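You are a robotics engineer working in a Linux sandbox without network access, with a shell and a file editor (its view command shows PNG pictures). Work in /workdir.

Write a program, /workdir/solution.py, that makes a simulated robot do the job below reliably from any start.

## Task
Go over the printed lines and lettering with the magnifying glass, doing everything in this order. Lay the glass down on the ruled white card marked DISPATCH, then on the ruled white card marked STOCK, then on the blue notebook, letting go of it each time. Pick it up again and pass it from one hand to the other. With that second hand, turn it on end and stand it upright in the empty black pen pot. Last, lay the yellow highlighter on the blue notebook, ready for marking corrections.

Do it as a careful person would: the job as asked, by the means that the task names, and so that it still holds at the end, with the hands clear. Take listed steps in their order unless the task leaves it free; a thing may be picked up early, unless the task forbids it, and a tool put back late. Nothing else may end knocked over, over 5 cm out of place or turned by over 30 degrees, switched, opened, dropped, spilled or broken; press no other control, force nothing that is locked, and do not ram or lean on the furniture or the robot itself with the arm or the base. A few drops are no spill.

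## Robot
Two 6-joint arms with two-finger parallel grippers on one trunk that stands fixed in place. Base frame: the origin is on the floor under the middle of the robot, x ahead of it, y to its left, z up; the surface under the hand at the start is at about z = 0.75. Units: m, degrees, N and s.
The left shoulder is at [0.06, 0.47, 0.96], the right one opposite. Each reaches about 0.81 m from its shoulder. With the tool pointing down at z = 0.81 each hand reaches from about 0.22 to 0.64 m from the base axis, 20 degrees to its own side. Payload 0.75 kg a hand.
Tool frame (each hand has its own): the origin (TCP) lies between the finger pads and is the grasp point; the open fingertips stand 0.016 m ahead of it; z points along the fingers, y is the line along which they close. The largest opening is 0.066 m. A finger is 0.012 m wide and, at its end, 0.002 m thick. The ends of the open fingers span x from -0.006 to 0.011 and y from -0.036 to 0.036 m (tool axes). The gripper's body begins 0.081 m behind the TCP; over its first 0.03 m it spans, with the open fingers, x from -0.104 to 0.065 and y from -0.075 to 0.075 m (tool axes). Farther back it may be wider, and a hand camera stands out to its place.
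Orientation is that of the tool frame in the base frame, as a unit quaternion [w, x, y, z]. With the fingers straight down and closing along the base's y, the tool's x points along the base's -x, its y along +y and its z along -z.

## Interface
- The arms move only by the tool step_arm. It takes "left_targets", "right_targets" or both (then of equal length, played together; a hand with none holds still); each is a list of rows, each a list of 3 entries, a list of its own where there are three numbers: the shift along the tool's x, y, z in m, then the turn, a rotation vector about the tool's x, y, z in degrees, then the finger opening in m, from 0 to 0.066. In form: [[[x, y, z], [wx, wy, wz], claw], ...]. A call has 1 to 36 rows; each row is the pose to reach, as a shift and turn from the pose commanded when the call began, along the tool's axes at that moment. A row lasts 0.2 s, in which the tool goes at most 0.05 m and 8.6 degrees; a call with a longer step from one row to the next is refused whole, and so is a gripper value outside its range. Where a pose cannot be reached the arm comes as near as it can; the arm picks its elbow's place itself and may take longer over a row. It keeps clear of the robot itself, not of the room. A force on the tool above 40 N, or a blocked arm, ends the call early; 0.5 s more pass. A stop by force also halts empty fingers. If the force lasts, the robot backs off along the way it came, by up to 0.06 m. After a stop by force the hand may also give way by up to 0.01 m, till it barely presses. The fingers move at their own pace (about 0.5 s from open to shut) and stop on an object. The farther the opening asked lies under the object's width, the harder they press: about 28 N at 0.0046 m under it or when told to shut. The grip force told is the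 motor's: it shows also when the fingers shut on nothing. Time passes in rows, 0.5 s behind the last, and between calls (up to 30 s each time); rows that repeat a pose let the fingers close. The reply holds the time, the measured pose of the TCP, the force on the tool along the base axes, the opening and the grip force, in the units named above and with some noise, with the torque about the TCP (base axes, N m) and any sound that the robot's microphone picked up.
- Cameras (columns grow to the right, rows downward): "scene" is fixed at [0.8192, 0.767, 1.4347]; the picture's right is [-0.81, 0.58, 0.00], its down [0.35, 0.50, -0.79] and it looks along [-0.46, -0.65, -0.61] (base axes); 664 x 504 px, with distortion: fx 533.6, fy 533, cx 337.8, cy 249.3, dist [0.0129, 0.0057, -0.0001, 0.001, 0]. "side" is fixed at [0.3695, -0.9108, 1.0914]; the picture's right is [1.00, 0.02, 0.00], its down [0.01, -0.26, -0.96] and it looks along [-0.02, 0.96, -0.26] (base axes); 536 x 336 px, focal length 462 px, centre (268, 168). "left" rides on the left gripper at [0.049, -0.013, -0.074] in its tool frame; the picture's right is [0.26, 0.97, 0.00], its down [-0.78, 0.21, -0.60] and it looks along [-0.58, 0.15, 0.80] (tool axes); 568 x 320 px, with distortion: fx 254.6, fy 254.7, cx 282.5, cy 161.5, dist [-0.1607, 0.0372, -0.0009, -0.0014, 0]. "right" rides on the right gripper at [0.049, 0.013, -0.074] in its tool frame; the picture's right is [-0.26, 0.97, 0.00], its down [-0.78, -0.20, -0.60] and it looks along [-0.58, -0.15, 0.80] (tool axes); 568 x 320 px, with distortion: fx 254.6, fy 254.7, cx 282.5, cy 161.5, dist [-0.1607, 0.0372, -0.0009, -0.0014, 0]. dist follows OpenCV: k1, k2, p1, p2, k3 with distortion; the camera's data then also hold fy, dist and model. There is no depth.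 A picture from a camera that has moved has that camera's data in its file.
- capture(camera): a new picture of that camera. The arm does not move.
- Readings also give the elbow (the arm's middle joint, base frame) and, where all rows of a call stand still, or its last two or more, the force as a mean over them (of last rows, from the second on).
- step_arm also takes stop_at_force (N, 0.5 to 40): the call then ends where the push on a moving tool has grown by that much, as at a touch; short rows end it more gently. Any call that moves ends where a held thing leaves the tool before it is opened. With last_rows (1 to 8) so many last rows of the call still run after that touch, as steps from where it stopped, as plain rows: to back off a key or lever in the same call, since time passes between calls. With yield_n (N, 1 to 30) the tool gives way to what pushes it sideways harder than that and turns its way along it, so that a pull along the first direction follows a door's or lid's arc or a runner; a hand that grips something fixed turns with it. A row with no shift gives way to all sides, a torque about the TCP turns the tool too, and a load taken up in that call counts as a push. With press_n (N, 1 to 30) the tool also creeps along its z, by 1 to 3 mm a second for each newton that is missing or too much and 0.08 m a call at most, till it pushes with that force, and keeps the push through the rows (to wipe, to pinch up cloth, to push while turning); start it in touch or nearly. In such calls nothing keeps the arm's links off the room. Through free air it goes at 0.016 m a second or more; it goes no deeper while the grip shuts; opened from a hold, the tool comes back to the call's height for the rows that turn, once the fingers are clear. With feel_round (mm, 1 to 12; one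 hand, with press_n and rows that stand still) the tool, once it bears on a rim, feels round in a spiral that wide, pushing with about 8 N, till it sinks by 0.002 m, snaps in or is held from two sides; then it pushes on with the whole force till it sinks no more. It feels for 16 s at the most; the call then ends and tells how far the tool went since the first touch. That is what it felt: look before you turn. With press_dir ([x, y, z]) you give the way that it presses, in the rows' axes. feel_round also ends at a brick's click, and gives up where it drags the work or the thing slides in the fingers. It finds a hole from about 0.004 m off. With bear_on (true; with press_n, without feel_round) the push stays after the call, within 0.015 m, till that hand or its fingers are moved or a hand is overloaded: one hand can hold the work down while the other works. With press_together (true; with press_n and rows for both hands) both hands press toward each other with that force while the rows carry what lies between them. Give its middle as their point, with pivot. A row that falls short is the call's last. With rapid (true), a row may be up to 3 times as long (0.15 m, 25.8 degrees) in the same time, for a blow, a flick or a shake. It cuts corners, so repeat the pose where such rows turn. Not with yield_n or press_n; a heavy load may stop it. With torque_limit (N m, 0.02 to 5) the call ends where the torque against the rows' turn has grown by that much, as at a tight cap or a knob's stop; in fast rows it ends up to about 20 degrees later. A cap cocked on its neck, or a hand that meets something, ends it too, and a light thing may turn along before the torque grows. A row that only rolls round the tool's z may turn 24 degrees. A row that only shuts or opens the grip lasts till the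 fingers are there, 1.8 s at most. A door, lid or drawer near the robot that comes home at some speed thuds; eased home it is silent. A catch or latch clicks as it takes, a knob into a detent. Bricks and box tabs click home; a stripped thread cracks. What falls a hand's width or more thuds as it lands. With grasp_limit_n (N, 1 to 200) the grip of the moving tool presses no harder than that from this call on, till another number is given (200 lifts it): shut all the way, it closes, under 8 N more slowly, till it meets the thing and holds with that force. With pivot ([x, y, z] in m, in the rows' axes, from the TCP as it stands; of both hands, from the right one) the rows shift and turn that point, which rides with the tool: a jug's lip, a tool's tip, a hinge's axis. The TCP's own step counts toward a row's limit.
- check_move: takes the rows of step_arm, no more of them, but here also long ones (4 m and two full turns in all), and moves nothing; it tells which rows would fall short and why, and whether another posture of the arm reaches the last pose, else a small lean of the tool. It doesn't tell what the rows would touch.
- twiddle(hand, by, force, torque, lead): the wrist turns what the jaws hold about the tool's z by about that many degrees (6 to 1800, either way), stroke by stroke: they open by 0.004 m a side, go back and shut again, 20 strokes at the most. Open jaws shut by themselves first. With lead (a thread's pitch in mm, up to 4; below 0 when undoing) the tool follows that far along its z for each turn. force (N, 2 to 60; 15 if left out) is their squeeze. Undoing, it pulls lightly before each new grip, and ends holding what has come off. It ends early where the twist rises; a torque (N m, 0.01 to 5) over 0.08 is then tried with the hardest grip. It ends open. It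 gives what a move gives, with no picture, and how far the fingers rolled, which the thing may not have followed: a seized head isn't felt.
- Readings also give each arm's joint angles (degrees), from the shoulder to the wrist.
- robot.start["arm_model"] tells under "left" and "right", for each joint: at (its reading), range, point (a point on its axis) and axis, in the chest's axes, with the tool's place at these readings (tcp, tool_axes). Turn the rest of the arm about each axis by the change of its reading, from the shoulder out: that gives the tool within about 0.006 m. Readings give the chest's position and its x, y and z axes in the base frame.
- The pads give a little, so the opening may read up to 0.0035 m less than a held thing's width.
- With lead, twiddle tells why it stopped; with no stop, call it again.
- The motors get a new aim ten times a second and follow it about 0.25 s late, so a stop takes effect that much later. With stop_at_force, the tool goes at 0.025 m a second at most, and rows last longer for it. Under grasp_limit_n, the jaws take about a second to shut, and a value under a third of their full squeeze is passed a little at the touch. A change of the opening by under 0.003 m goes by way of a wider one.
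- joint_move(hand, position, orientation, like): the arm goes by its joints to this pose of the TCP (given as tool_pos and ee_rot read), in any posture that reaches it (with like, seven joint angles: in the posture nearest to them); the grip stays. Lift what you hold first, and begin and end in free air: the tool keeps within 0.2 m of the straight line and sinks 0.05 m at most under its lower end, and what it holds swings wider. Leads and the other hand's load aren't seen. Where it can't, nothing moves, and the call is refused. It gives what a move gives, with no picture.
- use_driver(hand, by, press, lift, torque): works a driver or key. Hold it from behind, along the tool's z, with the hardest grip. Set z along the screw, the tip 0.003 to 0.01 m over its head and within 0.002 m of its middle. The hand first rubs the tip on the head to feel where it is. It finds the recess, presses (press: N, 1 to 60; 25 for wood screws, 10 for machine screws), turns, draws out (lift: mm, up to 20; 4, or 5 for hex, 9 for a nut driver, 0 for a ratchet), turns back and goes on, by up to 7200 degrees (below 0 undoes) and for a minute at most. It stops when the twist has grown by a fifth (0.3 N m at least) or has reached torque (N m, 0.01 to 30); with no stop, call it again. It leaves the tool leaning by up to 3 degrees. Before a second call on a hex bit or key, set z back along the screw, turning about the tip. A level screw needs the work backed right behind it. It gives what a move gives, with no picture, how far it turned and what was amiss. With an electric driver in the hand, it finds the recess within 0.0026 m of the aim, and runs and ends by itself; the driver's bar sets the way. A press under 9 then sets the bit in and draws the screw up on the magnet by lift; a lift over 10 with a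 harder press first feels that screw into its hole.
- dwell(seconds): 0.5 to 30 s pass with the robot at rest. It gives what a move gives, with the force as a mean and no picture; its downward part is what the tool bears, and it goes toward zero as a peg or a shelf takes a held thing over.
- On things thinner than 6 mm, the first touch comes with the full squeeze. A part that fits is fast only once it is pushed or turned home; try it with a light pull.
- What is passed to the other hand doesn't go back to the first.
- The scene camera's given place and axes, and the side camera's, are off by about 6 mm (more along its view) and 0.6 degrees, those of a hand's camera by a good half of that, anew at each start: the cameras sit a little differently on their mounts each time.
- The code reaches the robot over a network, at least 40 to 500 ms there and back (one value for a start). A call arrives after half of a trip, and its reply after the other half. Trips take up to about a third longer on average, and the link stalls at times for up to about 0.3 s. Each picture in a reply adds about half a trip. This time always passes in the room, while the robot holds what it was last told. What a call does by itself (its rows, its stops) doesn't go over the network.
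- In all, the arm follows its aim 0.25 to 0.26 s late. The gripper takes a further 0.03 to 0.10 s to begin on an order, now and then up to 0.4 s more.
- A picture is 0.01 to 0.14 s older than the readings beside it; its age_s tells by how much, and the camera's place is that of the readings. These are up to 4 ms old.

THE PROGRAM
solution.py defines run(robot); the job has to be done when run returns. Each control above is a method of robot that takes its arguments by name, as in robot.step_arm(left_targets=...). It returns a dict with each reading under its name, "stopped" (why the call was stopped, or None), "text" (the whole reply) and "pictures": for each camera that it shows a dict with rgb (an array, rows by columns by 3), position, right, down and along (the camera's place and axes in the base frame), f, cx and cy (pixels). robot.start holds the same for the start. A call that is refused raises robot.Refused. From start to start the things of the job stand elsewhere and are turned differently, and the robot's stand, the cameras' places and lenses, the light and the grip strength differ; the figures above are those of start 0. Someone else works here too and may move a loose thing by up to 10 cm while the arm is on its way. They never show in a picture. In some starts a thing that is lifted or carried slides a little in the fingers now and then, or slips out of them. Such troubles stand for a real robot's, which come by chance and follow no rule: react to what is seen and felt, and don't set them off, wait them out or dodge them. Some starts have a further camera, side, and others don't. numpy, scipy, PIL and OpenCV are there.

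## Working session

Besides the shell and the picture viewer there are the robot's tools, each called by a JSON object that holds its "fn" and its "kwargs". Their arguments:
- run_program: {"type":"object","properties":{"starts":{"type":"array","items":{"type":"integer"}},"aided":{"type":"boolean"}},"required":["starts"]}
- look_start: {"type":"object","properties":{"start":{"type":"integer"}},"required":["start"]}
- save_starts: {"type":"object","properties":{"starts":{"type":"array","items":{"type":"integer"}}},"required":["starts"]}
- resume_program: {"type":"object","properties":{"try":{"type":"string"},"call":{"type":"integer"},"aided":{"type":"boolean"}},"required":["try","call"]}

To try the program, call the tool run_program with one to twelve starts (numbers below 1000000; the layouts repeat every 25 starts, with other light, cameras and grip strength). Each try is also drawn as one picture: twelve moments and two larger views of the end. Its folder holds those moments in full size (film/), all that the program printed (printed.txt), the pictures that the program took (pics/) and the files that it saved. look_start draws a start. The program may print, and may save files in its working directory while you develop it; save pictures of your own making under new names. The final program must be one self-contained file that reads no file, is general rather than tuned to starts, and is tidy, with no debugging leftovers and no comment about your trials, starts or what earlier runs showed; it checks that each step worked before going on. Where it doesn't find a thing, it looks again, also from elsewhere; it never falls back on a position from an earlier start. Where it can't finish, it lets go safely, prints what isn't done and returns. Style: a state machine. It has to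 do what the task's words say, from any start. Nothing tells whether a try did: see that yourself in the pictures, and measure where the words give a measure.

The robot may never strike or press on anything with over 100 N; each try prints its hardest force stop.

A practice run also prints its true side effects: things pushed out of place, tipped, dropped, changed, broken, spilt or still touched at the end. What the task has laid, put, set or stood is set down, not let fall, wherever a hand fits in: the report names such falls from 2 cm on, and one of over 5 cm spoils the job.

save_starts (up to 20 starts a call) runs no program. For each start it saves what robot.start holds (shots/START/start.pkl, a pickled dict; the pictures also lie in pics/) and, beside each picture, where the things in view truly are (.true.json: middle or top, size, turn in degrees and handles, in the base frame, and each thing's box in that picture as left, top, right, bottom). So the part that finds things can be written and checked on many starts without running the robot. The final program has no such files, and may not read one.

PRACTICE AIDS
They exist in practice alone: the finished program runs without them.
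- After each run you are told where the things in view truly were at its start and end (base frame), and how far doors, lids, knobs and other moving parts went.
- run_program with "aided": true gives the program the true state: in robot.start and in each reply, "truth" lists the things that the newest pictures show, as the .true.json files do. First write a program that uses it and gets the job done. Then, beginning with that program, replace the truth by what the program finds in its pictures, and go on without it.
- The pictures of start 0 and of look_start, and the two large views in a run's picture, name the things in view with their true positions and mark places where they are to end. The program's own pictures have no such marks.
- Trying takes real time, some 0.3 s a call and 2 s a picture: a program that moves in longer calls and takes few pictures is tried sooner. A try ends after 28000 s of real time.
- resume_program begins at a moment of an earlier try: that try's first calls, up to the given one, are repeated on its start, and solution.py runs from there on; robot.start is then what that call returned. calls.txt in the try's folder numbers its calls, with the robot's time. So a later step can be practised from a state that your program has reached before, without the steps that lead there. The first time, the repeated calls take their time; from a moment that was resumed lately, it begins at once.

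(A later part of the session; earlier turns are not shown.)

```bash
cd /workdir; ls; ls parts dev runs view | head -120; cat parts/10_base.py
```

```text
dev
parts
pics
runs
shots
solution.py
start0
view
dev:
__pycache__
arm0.py
build.sh
fing.py
fit0.py
fit1.py
geo.py
magview.py
main.py
off.py
pnp.py
t1.py
truth.py

parts:
10_base.py
20_view.py
30_calib.py

runs:
003_start0
004_start0
004_start4
004_start5
005_start13
006_start18

view:
a.png
h.png
sc0.png
sc12.png
sc18.png
sc24.png
sc6.png
"""Go over two cards and a notebook with a magnifying glass, stand it in the pen pot, lay out the highlighter.

The arms' readings are some degrees off, so the program first calibrates both arms and the scene camera on the
cards and the notebook, whose sizes it knows.  The job itself is a state machine (class Job): every state looks
before it moves, looks again afterwards, and names the state that is to follow.
"""
import itertools
import math
from collections import namedtuple

import cv2
import numpy as np
from scipy.spatial.transform import Rotation

TABLE = 0.75
DESK = (0.14, 0.86, -0.52, 0.62)        # x and y range in which things are looked for
SHELF_FRONT, SHELF_TOP = 0.21, 0.89     # the robot's own stand
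FULL_OPENING = 0.066
FINGERTIP = 0.016                       # how far the fingertips stand ahead of the TCP

CARD_SIZE = (0.127, 0.076)
BOOK_SIZE, BOOK_HEIGHT = (0.210, 0.148), 0.0125
POT_RADIUS, POT_HEIGHT, POT_FLOOR = 0.04, 0.098, 0.004
MARKER_LENGTH, MARKER_RADIUS = 0.122, 0.0085

# The glass's frame: origin in its middle, x from the handle to the lens, z along the lens's normal.
GLASS_HALF, GLASS_HEIGHT = 0.095, 0.009
RING_AT, RING_OUTER, RING_INNER, RING_HALF = 0.0535, 0.0415, 0.0375, 0.006
HANDLE_AT = (-0.095, -0.090, -0.078, -0.050, -0.020, 0.000, 0.012)
HANDLE_HALF = (0.003, 0.009, 0.0125, 0.012, 0.0095, 0.0078, 0.0075)


# ---------------------------------------------------------------------------------------------------- geometry

def pose(rotation=None, position=(0, 0, 0)):
    result = np.eye(4)
    if rotation is not None:
        result[:3, :3] = rotation
    result[:3, 3] = position
    return result


def inverse(frame):
    return pose(frame[:3, :3].T, -frame[:3, :3].T @ frame[:3, 3])


def apply(frame, points):
    return np.asarray(points, float) @ frame[:3, :3].T + frame[:3, 3]


def shifted(frame, shift):
    return pose(frame[:3, :3], frame[:3, 3] + shift)


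def raised(frame, height):
    return shifted(frame, (0, 0, height))


def backed(frame, distance):
    """The tool drawn back along its own axis."""
    return shifted(frame, -distance * frame[:3, 2])


def turn(vector):
    return cv2.Rodrigues(np.array(vector, float))[0]


def turn_vector(rotation):
    return Rotation.from_matrix(rotation).as_rotvec()


def turn_y(angle):
    c, s = math.cos(angle), math.sin(angle)
    return np.array([[c, 0, s], [0, 1, 0], [-s, 0, c]])


def turn_z(angle):
    c, s = math.cos(angle), math.sin(angle)
    return np.array([[c, -s, 0], [s, c, 0], [0, 0, 1]])


def pointing(heading, lean=0.0):
    """Tool orientation with the fingers down and leaning toward the heading, which the hand camera faces."""
    return turn_z(heading) @ turn_y(math.pi - lean)


def lying(x, y, yaw, z):
    return pose(turn_z(yaw), (x, y, z))


def yaw_of(frame):
    return math.atan2(frame[1, 0], frame[0, 0])


def wrapped(angle, period=2 * math.pi):
    return (angle + period / 2) % period - period / 2


def apart(a, b):
    """Level distance between two frames."""
    return math.hypot(a[0, 3] - b[0, 3], a[1, 3] - b[1, 3])


def unit(vectors):
    return vectors / (np.linalg.norm(vectors, axis=-1, keepdims=True) + 1e-12)


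def grid(*axes):
    return np.array(list(itertools.product(*axes)), float)


JOINTS = [0, 1, 3, 4, 5, 6]             # the third of the seven joint readings is a dummy


class Kinematics:
    """Waist, shoulder, elbow and a spherical wrist, measured off the arm model."""

    def __init__(self, start, side):
        model = start["arm_model"][side]
        chest = np.array(start["chest position"])
        points = np.array(model["point"]) + chest
        at = np.radians(model["at"])
        self.limits = np.radians(model["range"])[JOINTS]
        self.sense = math.copysign(1, model["axis"][0][2])
        self.shoulder = points[1]
        rise = turn_z(self.sense * at[0]).T @ (points[3] - points[1])
        self.upper = np.linalg.norm(rise)
        self.crook = math.atan2(rise[0], rise[2]) - at[1]
        self.fore = np.linalg.norm(points[5] - points[3])
        self.hand = np.linalg.norm(model["tcp"] + chest - points[5])

    def chain(self, q):
        """Elbow, wrist and tool frame."""
        waist = turn_z(self.sense * q[0])
        elbow = self.shoulder + self.upper * (waist @ turn_y(q[1] + self.crook))[:, 2]
        forearm = waist @ turn_y(q[1] + q[2])
        wrist = elbow + self.fore * forearm[:, 2]
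        tool = forearm @ turn_z(self.sense * q[3]) @ turn_y(q[4]) @ turn_z(self.sense * q[5])
        return elbow, wrist, pose(tool, wrist + self.hand * tool[:, 2])

    def forward(self, q):
        return self.chain(q)[2]

    def solve(self, tool, bend=1):
        """Joint angles with the wrist bent down (1) or up (-1), and the reach left over (below 0: it falls short)."""
        to_wrist = tool[:3, 3] - self.hand * tool[:3, 2] - self.shoulder
        span = math.sqrt(to_wrist @ to_wrist)
        a, b = self.upper, self.fore
        spare = a + b - 0.006 - span
        span = min(max(span, 0.1), a + b - 0.006)
        waist = math.atan2(to_wrist[1], to_wrist[0])
        upper = (math.atan2(math.hypot(to_wrist[0], to_wrist[1]), to_wrist[2])
                 - math.acos((a * a + span * span - b * b) / (2 * a * span)))
        fore = upper + math.pi - math.acos((a * a + b * b - span * span) / (2 * a * b))
        m = (turn_z(waist) @ turn_y(fore)).T @ tool[:3, :3]
        q = np.array([self.sense * waist, upper - self.crook, fore - upper + self.crook,
                      self.sense * math.atan2(bend * m[1, 2], bend * m[0, 2]),
                      bend * math.acos(min(1.0, max(-1.0, m[2, 2]))),
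                      self.sense * math.atan2(bend * m[2, 1], -bend * m[2, 0])])
        return q, spare

    def margin(self, q):
        """Angle to the nearest joint limit."""
        return min((q - self.limits[:, 0]).min(), (self.limits[:, 1] - q).min())

    def bearing(self, point):
        return math.atan2(point[1] - self.shoulder[1], point[0] - self.shoulder[0])
```

```bash
cd /workdir; cat parts/20_view.py; cat parts/30_calib.py
```

```text
# ---------------------------------------------------------------------------------------------------- pictures

def finger_corners(opening):
    """Corners of a wedge round each finger, in the tool frame."""
    levels = ((0.017, (-0.007, 0.012), (0.0, 0.004)), (-0.03, (-0.017, 0.018), (0.001, 0.03)),
              (-0.055, (-0.022, 0.023), (0.002, 0.05)))
    return [np.array([(x, side * (opening / 2 + y), z) for z, xs, ys in levels for x in xs for y in ys])
            for side in (1, -1)]


def link_corners(a, b, radius):
    cube = grid((-radius, radius), (-radius, radius), (-radius, radius))
    return np.vstack([a + cube, b + cube])


def arm_hulls(arm):
    """Convex lumps that together cover an arm."""
    elbow, wrist, tool = arm.kin.chain(arm.joints)
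    parts = finger_corners(arm.opening) + [grid((-0.04, 0.04), (-0.08, 0.08), (-0.125, -0.06)),
                                           grid((-0.115, -0.03), (-0.03, 0.03), (-0.14, -0.06))]
    return [apply(tool, part) for part in parts] + [
        link_corners(apply(tool, (0, 0, -0.13)), wrist, 0.033), link_corners(wrist, elbow, 0.033),
        link_corners(elbow, arm.kin.shoulder, 0.033)]


SHELF_HULL = grid((-0.15, SHELF_FRONT), (-0.6, 0.6), (0.82, 0.87))


class Sheet:
    """A level raster over part of the desk: rows run along x, columns along y."""

    def __init__(self, bounds, step):
        self.step = step
        self.origin = np.array([bounds[0], bounds[2]])
        self.xy = np.stack(np.meshgrid(np.arange(bounds[0], bounds[1], step), np.arange(bounds[2], bounds[3], step),
                                       indexing="ij"), -1)

    @classmethod
    def about(cls, frame, radius, step):
        x, y = frame[:2, 3]
        return cls((x - radius, x + radius, y - radius, y + radius), step)

    def at(self, z):
        return np.dstack([self.xy, np.full(self.xy.shape[:2], z)])

    def read(self, raster, points):
        cells = np.rint((points[..., :2] - self.origin) / self.step).astype(int)
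        return raster[np.clip(cells[..., 0], 0, raster.shape[0] - 1), np.clip(cells[..., 1], 0, raster.shape[1] - 1)]

    def stencil(self, radius, yaw=0.0):
        """Coordinates along and across the yaw, for the cells of a square kernel."""
        n = int(radius / self.step) + 1
        x, y = np.mgrid[-n:n + 1, -n:n + 1] * self.step
        return x * math.cos(yaw) + y * math.sin(yaw), y * math.cos(yaw) - x * math.sin(yaw)


def correlate(raster, kernel):
    return cv2.filter2D(raster.astype(np.float32), -1, kernel.astype(np.float32), borderType=cv2.BORDER_CONSTANT)


def peaks(sheet, score, count, spacing):
    """The cells of the best scores, at least that far from each other."""
    score = score.copy()
    for _ in range(count):
        cell = np.unravel_index(np.argmax(score), score.shape)
        yield cell
        score[np.linalg.norm(sheet.xy - sheet.xy[cell], axis=-1) < spacing] = -np.inf


class View:
    """One picture, with the camera's place and a mask of what the robot itself hides."""

    def __init__(self, camera, picture, arms):
        self.camera = camera
        self.rgb = np.asarray(picture["rgb"], np.float32)
        u, _, vt = np.linalg.svd(np.array([picture["right"], picture["down"], picture["along"]], float).T)
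        self.frame = self.given = pose(u @ vt, picture["position"])
        self.lens = np.array([[picture["f"], 0, picture["cx"]],
                              [0, picture.get("fy", picture["f"]), picture["cy"]], [0, 0, 1.0]])
        self.dist = np.array(picture.get("dist", np.zeros(5)), float)
        self.arm = arms.get(camera)
        self.reading = self.arm.reading.copy() if self.arm else None
        self.fingers = []
        if self.arm:
            to_camera = inverse(self.given) @ self.arm.kin.forward(self.reading)
            self.fingers = [apply(to_camera, part) for part in finger_corners(self.arm.opening)]
        self.hulls = [SHELF_HULL] + [hull for arm in arms.values() if arm is not self.arm for hull in arm_hulls(arm)]
        self.clear = self.grain = None

    def settle(self, frame, mount):
        """Take the calibrated place of the camera, and redraw the mask."""
        self.frame = frame
        hidden = np.zeros(self.rgb.shape[:2], np.uint8)
        for hull in ([apply(inverse(mount), part) for part in self.fingers]
                     + [apply(inverse(frame), hull) for hull in self.hulls]):
            if hull[:, 2].max() < 0.02:
                continue
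            flat = (hull[:, :2] / np.maximum(hull[:, 2:], 0.005)).astype(np.float32)
            rim = cv2.convexHull(flat)[:, 0]
            rim = np.concatenate([np.linspace(a, b, 40) for a, b in zip(rim, np.roll(rim, -1, 0))])
            rim /= np.maximum(1.0, np.linalg.norm(rim, axis=1, keepdims=True) / 2.0)
            cv2.fillPoly(hidden, [self.distort(rim).round().astype(np.int32)], 1)
        hidden[:2] = hidden[-2:] = hidden[:, :2] = hidden[:, -2:] = 1
        self.clear = 1.0 - cv2.dilate(hidden, np.ones((5, 5), np.uint8)).astype(np.float32)

    @property
    def eye(self):
        return self.frame[:3, 3]

    def distort(self, flat):
        x, y = flat[..., 0], flat[..., 1]
        k1, k2, p1, p2, k3 = self.dist
        r2 = x * x + y * y
        gain = 1 + r2 * (k1 + r2 * (k2 + r2 * k3))
        return np.stack([self.lens[0, 0] * (x * gain + 2 * p1 * x * y + p2 * (r2 + 2 * x * x)) + self.lens[0, 2],
                         self.lens[1, 1] * (y * gain + p1 * (r2 + 2 * y * y) + 2 * p2 * x * y) + self.lens[1, 2]], -1)

    def pixels(self, points):
        local = (points - self.eye) @ self.frame[:3, :3]
        return self.distort(np.clip(local[..., :2] / np.maximum(local[..., 2:], 1e-3), -3, 3))

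    def rays(self, pixels):
        """Directions in the camera's frame."""
        flat = cv2.undistortPointsIter(np.array(pixels, float).reshape(-1, 1, 2), self.lens, self.dist, None, None,
                                       (cv2.TERM_CRITERIA_COUNT, 30, 0))[:, 0]
        return np.c_[flat, np.ones(len(flat))]

    def sample(self, image, pixels):
        pixels = pixels.astype(np.float32)
        return cv2.remap(image, pixels[..., 0], pixels[..., 1], cv2.INTER_LINEAR, borderMode=cv2.BORDER_CONSTANT)

    def look(self, image, points):
        """The image's values at a 2-D array of points, and which of them are in plain view."""
        pixels = self.pixels(points)
        return self.sample(image, pixels), self.sample(self.clear, pixels) > 0.99

    def sees(self, points):
        return float(self.look(self.clear, np.reshape(points, (1, -1, 3)))[1].mean())

    def whiteness(self):
        """Near 1 on white card and near 0 on wood, the dark board and coloured things."""
        low = self.rgb.min(2)
        smooth = cv2.GaussianBlur(low, (0, 0), 2)
        nearby = cv2.blur(cv2.dilate(smooth, np.ones((51, 51), np.uint8)), (31, 31))
        return low / np.maximum(nearby, max(0.6 * smooth.max(), 70.0))

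    def blueness(self):
        r, _, b = np.moveaxis(self.rgb, 2, 0)
        return (b - 1.15 * r) / 50

    def yellowness(self):
        r, g, b = np.moveaxis(self.rgb, 2, 0)
        return (np.minimum(r, 1.15 * g) - b) / (r + 30)


# ---------------------------------------------------------------------------------------------------- flat things

def rectangle_points(frame, size, count=7):
    return apply(frame, grid(np.linspace(-0.5, 0.5, count) * size[0], np.linspace(-0.5, 0.5, count) * size[1], (0,)))


def match_rectangles(sheet, colour, seen, size, count, border=0.016):
    """Rectangles of that size which have the colour while their surroundings have not: (score, x, y, yaw)."""
    yaws = np.radians(np.arange(0, 180, 7.5))
    scores = []
    for yaw in yaws:
        u, v = sheet.stencil(math.hypot(*size) / 2 + 1.5 * border, yaw)
        outside = np.maximum(np.abs(u) - size[0] / 2, np.abs(v) - size[1] / 2)
        inner, outer = outside < -0.001, (outside > 0.003) & (outside < 0.003 + border)
        scores.append(correlate((colour - 0.3) * seen, inner / inner.sum()) / 0.7
                      - correlate(colour * seen, outer / outer.sum()))
    best, which = np.max(scores, 0), np.argmax(scores, 0)
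    return [(float(best[cell]), *sheet.xy[cell], yaws[which[cell]])
            for cell in peaks(sheet, best, count, 0.9 * size[1] + 0.01)]


Edge = namedtuple("Edge", "rays normal half pixel")


def trace_edges(view, image, frame, size, reach, step):
    """The straight stretches of a bright rectangle's outline near the given frame, two points for each side."""
    image = cv2.GaussianBlur(image, (0, 0), 0.6)
    offsets = np.arange(-reach, reach, 0.0003)
    edges = []
    for normal in np.array([(1.0, 0, 0), (0, 1.0, 0), (-1.0, 0, 0), (0, -1.0, 0)]):
        tangent = np.cross((0, 0, 1), normal)
        half, length = abs(normal[:2] @ size) / 2, abs(tangent[:2] @ size)
        along = np.linspace(-0.43, 0.43, 28) * length
        values, seen = view.look(image, apply(frame, along[:, None, None] * tangent + (half + offsets)[:, None] * normal))
        ends = view.pixels(apply(frame, half * normal + np.array([0 * normal, 0.001 * normal, 0.001 * tangent])))
        (ax, ay), (bx, by) = ends[1] - ends[0], unit(ends[2] - ends[0])
        pixel = 0.001 / max(abs(ax * by - ay * bx), 0.05)
        gap = int(np.clip(1.5 * pixel / 0.0003, 2, len(offsets) // 4))
        drop = (values[:, :-2 * gap] - values[:, 2 * gap:]) * (seen[:, :-2 * gap] & seen[:, 2 * gap:])
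        weight = np.maximum(drop - 0.6 * drop.max(1, keepdims=True), 0) + 1e-9
        weight *= np.abs(np.arange(drop.shape[1]) - drop.argmax(1)[:, None]) <= 2 * gap
        across = weight @ offsets[gap:-gap] / weight.sum(1)
        good = (drop.max(1) > step) & (np.abs(across) < reach - 1.5 * gap * 0.0003)
        along, across = along[good], across[good]
        lines = [np.abs(across - across[i] - slope * (along - along[i])) < max(0.5 * pixel, 0.0003)
                 for i, j in itertools.combinations(range(len(along)), 2) if j - i >= 5
                 for slope in [(across[j] - across[i]) / (along[j] - along[i])] if abs(slope) < 0.16]
        on_line = max(lines, key=np.sum, default=np.zeros(0, bool))
        if on_line.sum() < 10:
            continue
        along, line = along[on_line], np.polyfit(along[on_line], across[on_line], 1)
        at = along.mean() + along.std() * np.array([-1.0, 1.0])
        points = apply(frame, at[:, None] * tangent + (half + np.polyval(line, at))[:, None] * normal)
        edges.append(Edge(view.rays(view.pixels(points)), normal[:2], half, pixel))
    return edges


def edge_errors(edges, camera, place, z):
    """How many pixels the traced edges lie outside those of a rectangle at place (x, y, yaw)."""
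    errors = []
    for edge in edges:
        rays = edge.rays @ camera[:3, :3].T
        points = camera[:2, 3] + rays[:, :2] * (z - camera[2, 3]) / rays[:, 2:]
        errors.append(((points - place[:2]) @ turn_z(place[2])[:2, :2] @ edge.normal - edge.half) / edge.pixel)
    return np.concatenate(errors)


def read_card(view, frame):
    """'dispatch' or 'stock' by the length of the printed word, or None if it can't be made out."""
    u, v = np.meshgrid(np.arange(-0.058, 0.0585, 0.001), np.arange(-0.034, 0.0345, 0.001), indexing="ij")
    grey, seen = view.look(view.rgb.mean(2), apply(frame, np.dstack([u, v, 0 * u])))
    paper = cv2.blur(cv2.morphologyEx(grey, cv2.MORPH_CLOSE, np.ones((21, 21), np.uint8)), (9, 9))
    ink = 1 - grey / np.maximum(paper, 1)
    bands = [(side * v > 0.013) & (side * v < 0.029) for side in (1, -1)]
    word, blank = sorted(bands, key=lambda band: -ink[band].mean())
    if not seen[word].all() or (seen & (grey < 0.5 * np.median(grey[seen])) & (np.abs(v) < 0.008)).mean() > 0.004:
        return None
    ground = ink[blank & seen].mean() if (blank & seen).any() else 0.03
    middle = ink[word & (np.abs(u) < 0.028)].mean() - ground
    ends = [(ink[word & (np.abs(side * u - 0.0405) < 0.0035)].mean() - ground) / max(middle, 0.01) for side in (1, -1)]
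    if middle < 0.05:
        return None
    return "dispatch" if min(ends) > 0.5 else "stock" if max(ends) < 0.25 else None


# ---------------------------------------------------------------------------------------------------- calibration

class Calibration:
    """A Kalman filter over the joints' offsets, the cameras' mounts and the places of the cards and the notebook.

    For each camera it holds the mount's turn and shift, how far its blur widens bright things, and for a hand's
    camera the offsets of the six joints.
    """

    SIZES = {"dispatch": CARD_SIZE, "stock": CARD_SIZE, "notebook": BOOK_SIZE}
    TOPS = {"dispatch": 0.0003, "stock": 0.0003, "notebook": BOOK_HEIGHT}
    UNKNOWN_PLACE = (0.05, 0.05, 0.3)

    def __init__(self):
        hand = [0.006] * 3 + [0.003] * 3 + [0.3] + [0.012, 0.008, 0.008, 0.045, 0.045, 0.045]
        spreads = {"left": hand, "right": hand, "scene": [0.01] * 3 + [0.008] * 3 + [0.3], "table": [0.002],
                   "jitter": [0.0006] * 3 + [0.0003] * 3, **{name: self.UNKNOWN_PLACE for name in self.SIZES}}
        ends = np.cumsum([len(spread) for spread in spreads.values()])
        self.slots = {name: np.arange(end - len(spread), end) for (name, spread), end in zip(spreads.items(), ends)}
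        self.spreads = spreads
        self.mean = np.zeros(ends[-1])
        self.cov = np.diag(np.concatenate(list(spreads.values())) ** 2)
        self.known = set()

    @property
    def table(self):
        return TABLE + self.mean[self.slots["table"][0]]

    def offsets(self, side):
        return self.mean[self.slots[side][7:]]

    def doubt(self, camera):
        """Roughly how far the camera's idea of a place on the desk may still be off."""
        slots = self.slots[camera]
        angles = np.sqrt(np.diag(self.cov))[slots[10:12] if camera != "scene" else slots[:3]]
        return float(angles.max()) * (0.5 if camera != "scene" else 2.0)

    def frame(self, name):
        return lying(*self.mean[self.slots[name]], self.table + self.TOPS[name]) if name in self.known else None

    def mount(self, camera, state):
        values = state[self.slots[camera]]
        return pose(turn(values[:3]), values[3:6])

    def camera_frame(self, view, state):
        frame = view.given @ self.mount(view.camera, state)
        if view.arm:
            kin, offsets = view.arm.kin, state[self.slots[view.camera][7:]]
            frame = kin.forward(view.reading + offsets) @ inverse(kin.forward(view.reading)) @ frame
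        return frame

    def place(self, view):
        view.settle(self.camera_frame(view, self.mean), self.mount(view.camera, self.mean))

    def forgetting(self, name, value):
        """Mean and covariance with all that was known of one entry thrown away."""
        mean, cov, slots = self.mean.copy(), self.cov.copy(), self.slots[name]
        mean[slots] = value
        cov[slots, :] = cov[:, slots] = 0
        cov[slots, slots] = np.square(self.spreads[name])
        return mean, cov

    def weigh(self, view, name, edges, mean, cov):
        """The filter's update with one rectangle's edges, and how surprising they were."""
        def errors(state):
            camera = self.camera_frame(view, state) @ self.mount("jitter", state)
            z = TABLE + state[self.slots["table"][0]] + self.TOPS[name]
            return edge_errors(edges, camera, state[self.slots[name]], z) - state[self.slots[view.camera][6]]

        active = np.concatenate([self.slots[key] for key in (view.camera, "table", "jitter", name)])
        noise = np.repeat([0.2 ** 2 + ((0.0008 if name == "notebook" else 0.00015) / edge.pixel) ** 2
                           for edge in edges], 2)
        state = mean
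        for _ in range(3):
            now = errors(state)
            slopes = np.zeros((len(now), len(mean)))
            for index in active:
                slopes[:, index] = (errors(state + 1e-5 * (np.arange(len(mean)) == index)) - now) / 1e-5
            surprise = slopes @ (state - mean) - now
            trust = np.linalg.inv(slopes @ cov @ slopes.T + np.diag(noise))
            gain = cov @ slopes.T @ trust
            state = mean + gain @ surprise
        cov = cov - gain @ slopes @ cov
        return state, (cov + cov.T) / 2, float(surprise @ trust @ surprise)

    def absorb(self, view, name, guess, edges):
        """Learn from a sighting; a rectangle that isn't where it was is taken to have been moved."""
        moved = None
        if len(edges) >= 3 or (len(edges) == 2 and abs(edges[0].normal @ edges[1].normal) < 0.5):
            moved = self.weigh(view, name, edges, *self.forgetting(name, guess))
        result = moved
        if name in self.known and edges:
            stayed = self.weigh(view, name, edges, self.mean, self.cov)
            if stayed[2] < (moved[2] if moved else 0) + 25:
                result = stayed
        if result is None or result[2] > 40:
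            return False
        self.mean, self.cov = result[:2]
        self.known.add(name)
        return True

    def learn(self, view):
        """Find the cards and the notebook in a picture and learn from them; returns the names of those seen."""
        self.mean, self.cov = self.forgetting("jitter", 0)
        self.place(view)
        sheet = Sheet(DESK, 0.004)
        white, blue = view.whiteness(), view.blueness()
        found = []
        for kind, image, low, high, count in (("stock", white, 0.55, 0.8, 2), ("notebook", blue, 0.15, 0.45, 1)):
            z = self.table + self.TOPS[kind]
            colour, seen = view.look(np.clip((image - low) / (high - low), 0, 1), sheet.at(z))
            for score, x, y, yaw in match_rectangles(sheet, colour, seen, self.SIZES[kind], count):
                if score > 0.3:
                    found.append((score, kind, image, lying(x, y, yaw, z), view.frame))
        names = set()
        for _, kind, image, frame, camera in sorted(found, key=lambda item: -item[0]):
            view.frame = camera
            frame, edges = self.outline(view, image, frame, kind)
            name = kind if kind == "notebook" else self.which_card(view, frame, edges, names)
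            if name is None or name in names:
                continue
            if name in self.known and abs(wrapped(yaw_of(frame) - yaw_of(self.frame(name)))) > math.pi / 2:
                frame = frame @ pose(turn_z(math.pi))
                edges = [edge._replace(normal=-edge.normal) for edge in edges]
            if self.absorb(view, name, (*frame[:2, 3], yaw_of(frame)), edges):
                names.add(name)
        self.place(view)
        return names

    def outline(self, view, image, frame, kind):
        """Shift a roughly matched rectangle onto its edges."""
        place, z = np.array([*frame[:2, 3], yaw_of(frame)]), frame[2, 3]
        edges = []
        for reach in (0.02, 0.011):
            edges = trace_edges(view, image, lying(*place, z), np.array(self.SIZES[kind]), reach, 0.17)
            if not edges:
                break
            now = edge_errors(edges, view.frame, place, z)
            slopes = np.array([edge_errors(edges, view.frame, place + nudge, z) - now for nudge in 1e-5 * np.eye(3)]).T / 1e-5
            place = place - np.linalg.solve(slopes.T @ slopes + np.diag([1e3, 1e3, 10.0]), slopes.T @ now)
        return lying(*place, z), edges

    def which_card(self, view, frame, edges, taken):
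        """By its place if a card was known to lie there, else by its lettering."""
        near = min(((apart(frame, self.frame(name)), name) for name in ("dispatch", "stock")
                    if name in self.known and name not in taken), default=(1.0, None))
        if near[0] < 0.012 + 2 * self.doubt(view.camera):
            return near[1]
        word = read_card(view, frame) if len(edges) >= 3 else None
        return word or (near[1] if near[0] < 0.12 and len(edges) >= 3 and {"dispatch", "stock"} <= self.known else None)
```

```bash
cd /workdir; cat dev/off.py dev/t1.py dev/truth.py dev/arm0.py dev/build.sh; cat solution.py; cat shots/0/pics/*scene*.true.json | head -c 5000
```

```text
from main import *
import pickle,time,sys
from truth import things,start
np.set_printoptions(suppress=True,linewidth=200,precision=2)
class FakeArm:
    def __init__(s,st,side,cal):
        s.kin=Kinematics(st,side); s.side=side; s.cal=cal; s.reading=np.radians(st[side+'_joint angles'])[JOINTS]; s.opening=st[side+'_grip_width']
    @property
    def joints(s): return s.reading+s.cal.offsets(s.side)
TN={'dispatch':'dispatch card','stock':'index card','notebook':'notebook'}
def err(cal,T,n):
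    f=cal.frame(n); t=T[TN[n]]
    if f is None: return None
    return np.r_[(f[:2,3]-t['centre'][:2])*1000,np.degrees(wrapped(yaw_of(f)-np.radians(t['yaw']+(90 if n=='notebook' else 0)),np.pi))].round(1)
from off import *
for f in ['004_start0','004_start4','004_start5']:
    D=pickle.load(open('../runs/'+f+'/log.pkl','rb')); st=D['start']; cal=Calibration(); arms={s:FakeArm(st,s,cal) for s in('left','right')}
    for s in arms: print((arms[s].kin.forward(arms[s].reading)[:3,3]-st[s+'_tool_pos'])*1000, np.degrees(arms[s].kin.solve(arms[s].kin.forward(arms[s].reading))[0]-arms[s].reading),end=' ')
    t=time.time(); print(cal.learn(View('scene',st['pictures']['scene'],arms)),time.time()-t)
    arms['right'].reading=arms['right'].kin.solve(pose(pointing(0),[0.35,-0.4,1.0]))[0]
    for i,l in enumerate(D['log']):
        arms['left'].reading=l['q']; v=View('left',l['pic'],arms); n=cal.learn(v)
        if i in(1,3,6,12,20,29): print(i,sorted(n),'dq',np.degrees(cal.offsets('left')),'m',cal.mean[3:6]*1000,cal.mean[6].round(2),'tab',round(cal.table,4),*[err(cal,D['truth'],k) for k in TN])
        else: print(len(n),end=' ')
    print(time.time()-t)
import json,glob,pickle,numpy as np
def things(s):
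    out={}
    for f in sorted(glob.glob(f'/workdir/shots/{s}/pics/*.true.json')):
        for t in json.load(open(f))['things']:
            out.setdefault(t['name'],t)
    return out
def start(s): return pickle.load(open(f'/workdir/shots/{s}/start.pkl','rb'))
import numpy as np, pickle
from scipy.spatial.transform import Rotation as Rot
from geo import *
def pose(R,p):
    T=np.eye(4); T[:3,:3]=R; T[:3,3]=p; return T
def rotv(v): return cv2.Rodrigues(np.asarray(v,float))[0]
def logr(R): return Rot.from_matrix(R).as_rotvec()
def quat2R(q): return Rot.from_quat([q[1],q[2],q[3],q[0]]).as_matrix()
def R2quat(R):
    q=Rot.from_matrix(R).as_quat(); return [float(q[3]),float(q[0]),float(q[1]),float(q[2])]
DOWN=np.diag([-1.,1,-1])
def tool_R(yaw,tilt):
    "heading yaw (deg) = way the camera looks; tilt (deg) = fingers lean toward the heading"
    return rotv([0,0,np.radians(yaw)])@rotv([0,-np.radians(tilt),0])@DOWN
J=[0,1,3,4,5,6]
class Kin:
    def __init__(s,start,side):
        m=start['arm_model'][side]; c=np.array(start['chest position'])
        s.q0=np.radians(np.array(m['at'])[J]); s.lim=np.radians(np.array(m['range'])[J])
        s.pt=np.array(m['point'])[J]+c; s.ax=np.array(m['axis'])[J]; s.ax/=np.linalg.norm(s.ax,axis=1)[:,None]
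        u,_,vt=np.linalg.svd(np.array(m['tool_axes']).T); s.T0=pose(u@vt,np.array(m['tcp'])+c)
    def fk(s,q,jac=False):
        T=np.eye(4); A=[];P=[]
        for i in range(6):
            A.append(T[:3,:3]@s.ax[i]); P.append(T[:3,:3]@s.pt[i]+T[:3,3])
            R=rotv(s.ax[i]*(q[i]-s.q0[i])); T=T@pose(R,s.pt[i]-R@s.pt[i])
        T=T@s.T0
        if not jac: return T
        A=np.array(A);P=np.array(P)
        return T,np.vstack([np.cross(A,T[:3,3]-P).T,A.T]),P
    def ik(s,T,q):
        q=q.copy()
        for _ in range(60):
            F,Jm,_=s.fk(q,True); e=np.r_[T[:3,3]-F[:3,3],0.2*logr(T[:3,:3]@F[:3,:3].T)]
            if np.linalg.norm(e)<1e-4: break
            Jm[3:]*=0.2; d=np.linalg.solve(Jm.T@Jm+1e-4*np.eye(6),Jm.T@e)
            q=np.clip(q+d*min(1,0.4/np.abs(d).max()),s.lim[:,0],s.lim[:,1])
        return q,np.linalg.norm(e)
class Arm:
    def __init__(s,robot,side):
        s.robot=robot; s.side=side; s.kin=Kin(robot.start,side); s.read(robot.start); s.cmd=s.T.copy(); s.grip=0.066
    def read(s,r):
        k=s.side+'_'
        s.T=pose(quat2R(r[k+'ee_rot']),r[k+'tool_pos']); s.q=np.radians(np.array(r[k+'joint angles'])[J])
        s.F=np.array(r[k+'contact_force']); s.M=np.array(r[k+'torque']); s.w=r[k+'grip_width']; s.gf=r[k+'gripper_force']; s.last=r
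    def move(s,T,grip=None,step=0.04,dstep=7.5,hold=0,**kw):
        if grip is not None: s.grip=grip
        while True:
            d=s.cmd[:3,:3].T@(T[:3,3]-s.cmd[:3,3]); w=np.degrees(logr(s.cmd[:3,:3].T@T[:3,:3]))
            n=int(max(1,np.ceil(np.linalg.norm(d)/step),np.ceil(np.linalg.norm(w)/dstep))); m=min(n,36-hold)
            rows=[[(d*i/n).tolist(),(w*i/n).tolist(),s.grip] for i in range(1,m+1)]
            rows+=[rows[-1]]*hold
            r=s.robot.step_arm(**{s.side+'_targets':rows},**kw); s.read(r)
            s.cmd=s.cmd@pose(rotv(np.radians(w*m/n)),d*m/n)
            if r['stopped']:
                s.cmd=s.T.copy(); return r
            if m==n: return r
    def jump(s,T):
        r=s.robot.joint_move(hand=s.side,position=T[:3,3].tolist(),orientation=R2quat(T[:3,:3])); s.read(r); s.cmd=T.copy(); return r
    def shot(s): return s.robot.capture(camera=s.side)['pictures'][s.side]
np.set_printoptions(suppress=True,linewidth=200,precision=4)
def log(*a):
    with open('log.txt','a') as f: print(*a,file=f)
def truth(robot,cam='scene'):
    r=robot.capture(camera=cam); return {t['name']:t for t in r['truth']}
def up(T,dz):
    T=T.copy(); T[2,3]+=dz; return T
def settle(a,T,n=2,tol=0.002,z=True):
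    for i in range(n):
        e=T[:3,3]-a.T[:3,3]; w=logr(T[:3,:3]@a.T[:3,:3].T)
        if not z: e[2]=0
        if np.linalg.norm(e)<tol and np.linalg.norm(w)<0.012: break
        a.move(pose(rotv(w)@a.cmd[:3,:3],a.cmd[:3,3]+e))
def touch(a,dz,force=5,step=0.004):
    c=a.cmd.copy(); r=a.move(up(c,-dz),step=step,stop_at_force=force)
    if r['stopped']: a.cmd=c.copy(); a.cmd[2,3]=a.T[2,3]
    return r['stopped']
def st(a,tag=''): log(tag,'t',a.last['time'],'p',a.T[:3,3],'cmd-p',np.round((a.cmd-a.T)[:3,3]*1000,1),'rot',np.round(np.degrees(logr(a.cmd[:3,:3]@a.T[:3,:3].T)),1),'F',a.F,'w',a.w,a.gf)
def mg(robot,cam='scene',name='magnifying glass'):
    t=truth(robot,cam).get(name)
    log('   ',name,{k:t[k] for k in('centre','yaw','tilt','foot_top_z','handles') if k in t} if t else None); return t
#!/bin/sh
cat /workdir/parts/*.py > /workdir/dev/main.py
import sys,re; sys.path.insert(0,'/workdir/dev')
from arm0 import *
import main as M
def run(robot):
    L=Arm(robot,'left'); R=Arm(robot,'right'); kin=M.Kinematics(robot.start,'left')
    R.jump(pose(tool_R(0,0),[0.35,-0.4,1.0]))
    def rel(T): return [(L.cmd[:3,:3].T@(T[:3,3]-L.cmd[:3,3])).tolist(),np.degrees(logr(L.cmd[:3,:3].T@T[:3,:3])).tolist(),0.045]
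    for y in (0.1,0.38):
      for yaw in (-180,-135,-90,-45,0,45,90,135):
        L.jump(pose(tool_R(yaw-10,0),[0.42,y,0.95])); out=[]
        for tilt in (-20,0,20,35):
            xs=np.arange(0.39,0.215,-0.005)[:34]; Rm=tool_R(yaw-10,tilt)
            rows=[rel(pose(Rm,[0.42,y,0.95])),rel(pose(Rm,[0.42,y,0.768]))]+[rel(pose(Rm,[x,y,0.768])) for x in xs]
            t=robot.check_move(left_targets=rows)['text']; m=re.search(r'rows? (\d+)',t)
            k=int(m.group(1)) if m and 'short' in t else None
            out.append((tilt,None if k is None else round(float(xs[k-3]),3) if k>2 else 'early',re.sub(r'.*?: ','',t[t.find('('):])[:34] if k else ''))
        log(y,yaw-10,out)
    log(t)
    L.jump(pose(tool_R(-50,0),[0.32,0.16,0.98]))
    T=pose(tool_R(-50,90)@rotv([0,0,np.pi/2]),[0.38,0.05,0.92]); q0=kin.solve(L.cmd)[0]; q1=kin.solve(T,-1)[0]; q1[3]+=0.3
    log(np.degrees(q0),np.degrees(q1))
    for a,b in((q0,q1),(q1,q0)):
        rows=[rel(kin.forward(a+(b-a)*s)) for s in np.linspace(0,1,25)[1:]]
        log(robot.check_move(left_targets=rows)['text'])
        r=robot.step_arm(left_targets=rows); L.read(r); L.cmd=kin.forward(b); log(r['text'].split('left joints')[-1],np.degrees(L.q)); st(L)
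{"time_s": 0.0, "things": [{"name": "magnifying glass", "centre": [0.34, 0.123, 0.759], "size": [0.19, 0.083, 0.018], "yaw": 58.0, "tilt": 1, "foot_top_z": [0.749, 0.769], "handles": [[0.315, 0.083, 0.759]], "box": [335, 242, 380, 309]}, {"name": "dispatch card", "centre": [0.587, 0.184, 0.75], "size": [0.127, 0.076, 0.0], "yaw": 82.0, "tilt": 0, "foot_top_z": [0.75, 0.75], "box": [227, 320, 296, 386]}, {"name": "index card", "centre": [0.385, 0.265, 0.75], "size": [0.127, 0.076, 0.0], "yaw": -136.0, "tilt": 0, "foot_top_z": [0.75, 0.75], "box": [357, 302, 409, 359]}, {"name": "notebook", "centre": [0.39, -0.12, 0.756], "size": [0.155, 0.21, 0.013], "yaw": -90.0, "tilt": 0, "foot_top_z": [0.75, 0.763], "box": [215, 194, 328, 261]}, {"name": "pen pot", "centre": [0.647, 0.425, 0.799], "size": [0.08, 0.08, 0.098], "yaw": 120.0, "tilt": 0, "foot_top_z": [0.75, 0.848], "box": [271, 412, 339, 507]}, {"name": "highlighter", "centre": [0.273, -0.301, 0.758], "size": [0.122, 0.017, 0.017], "yaw": 1.0, "tilt": 0, "foot_top_z": [0.75, 0.767], "box": [254, 166, 299, 187]}, {"name": "letter scale tare button", "centre": [0.529, -0.07, 0.769], "handles": [[0.529, -0.07, 0.771]], "moves": "slides", "axis": [0.0, 0.0, -1.0], "now": -0.0, "shut_open": [0.0, 0.002], "box": [220, 252, 229, 258]}, {"name": "letter scale", "centre": [0.615, -0.015, 0.759], "size": [0.17, 0.22, 0.018], "yaw": -90.0, "tilt": 0, "foot_top_z": [0.75, 0.768], "box": [126, 247, 264, 337]}, {"name": "strip of staples", "centre": [0.697, 0.173, 0.753], "size": [0.025, 0.009, 0.005], "yaw": -90.0, "tilt": 0, "foot_top_z": [0.751, 0.756], "box": [190, 369, 201, 381]}]}
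```

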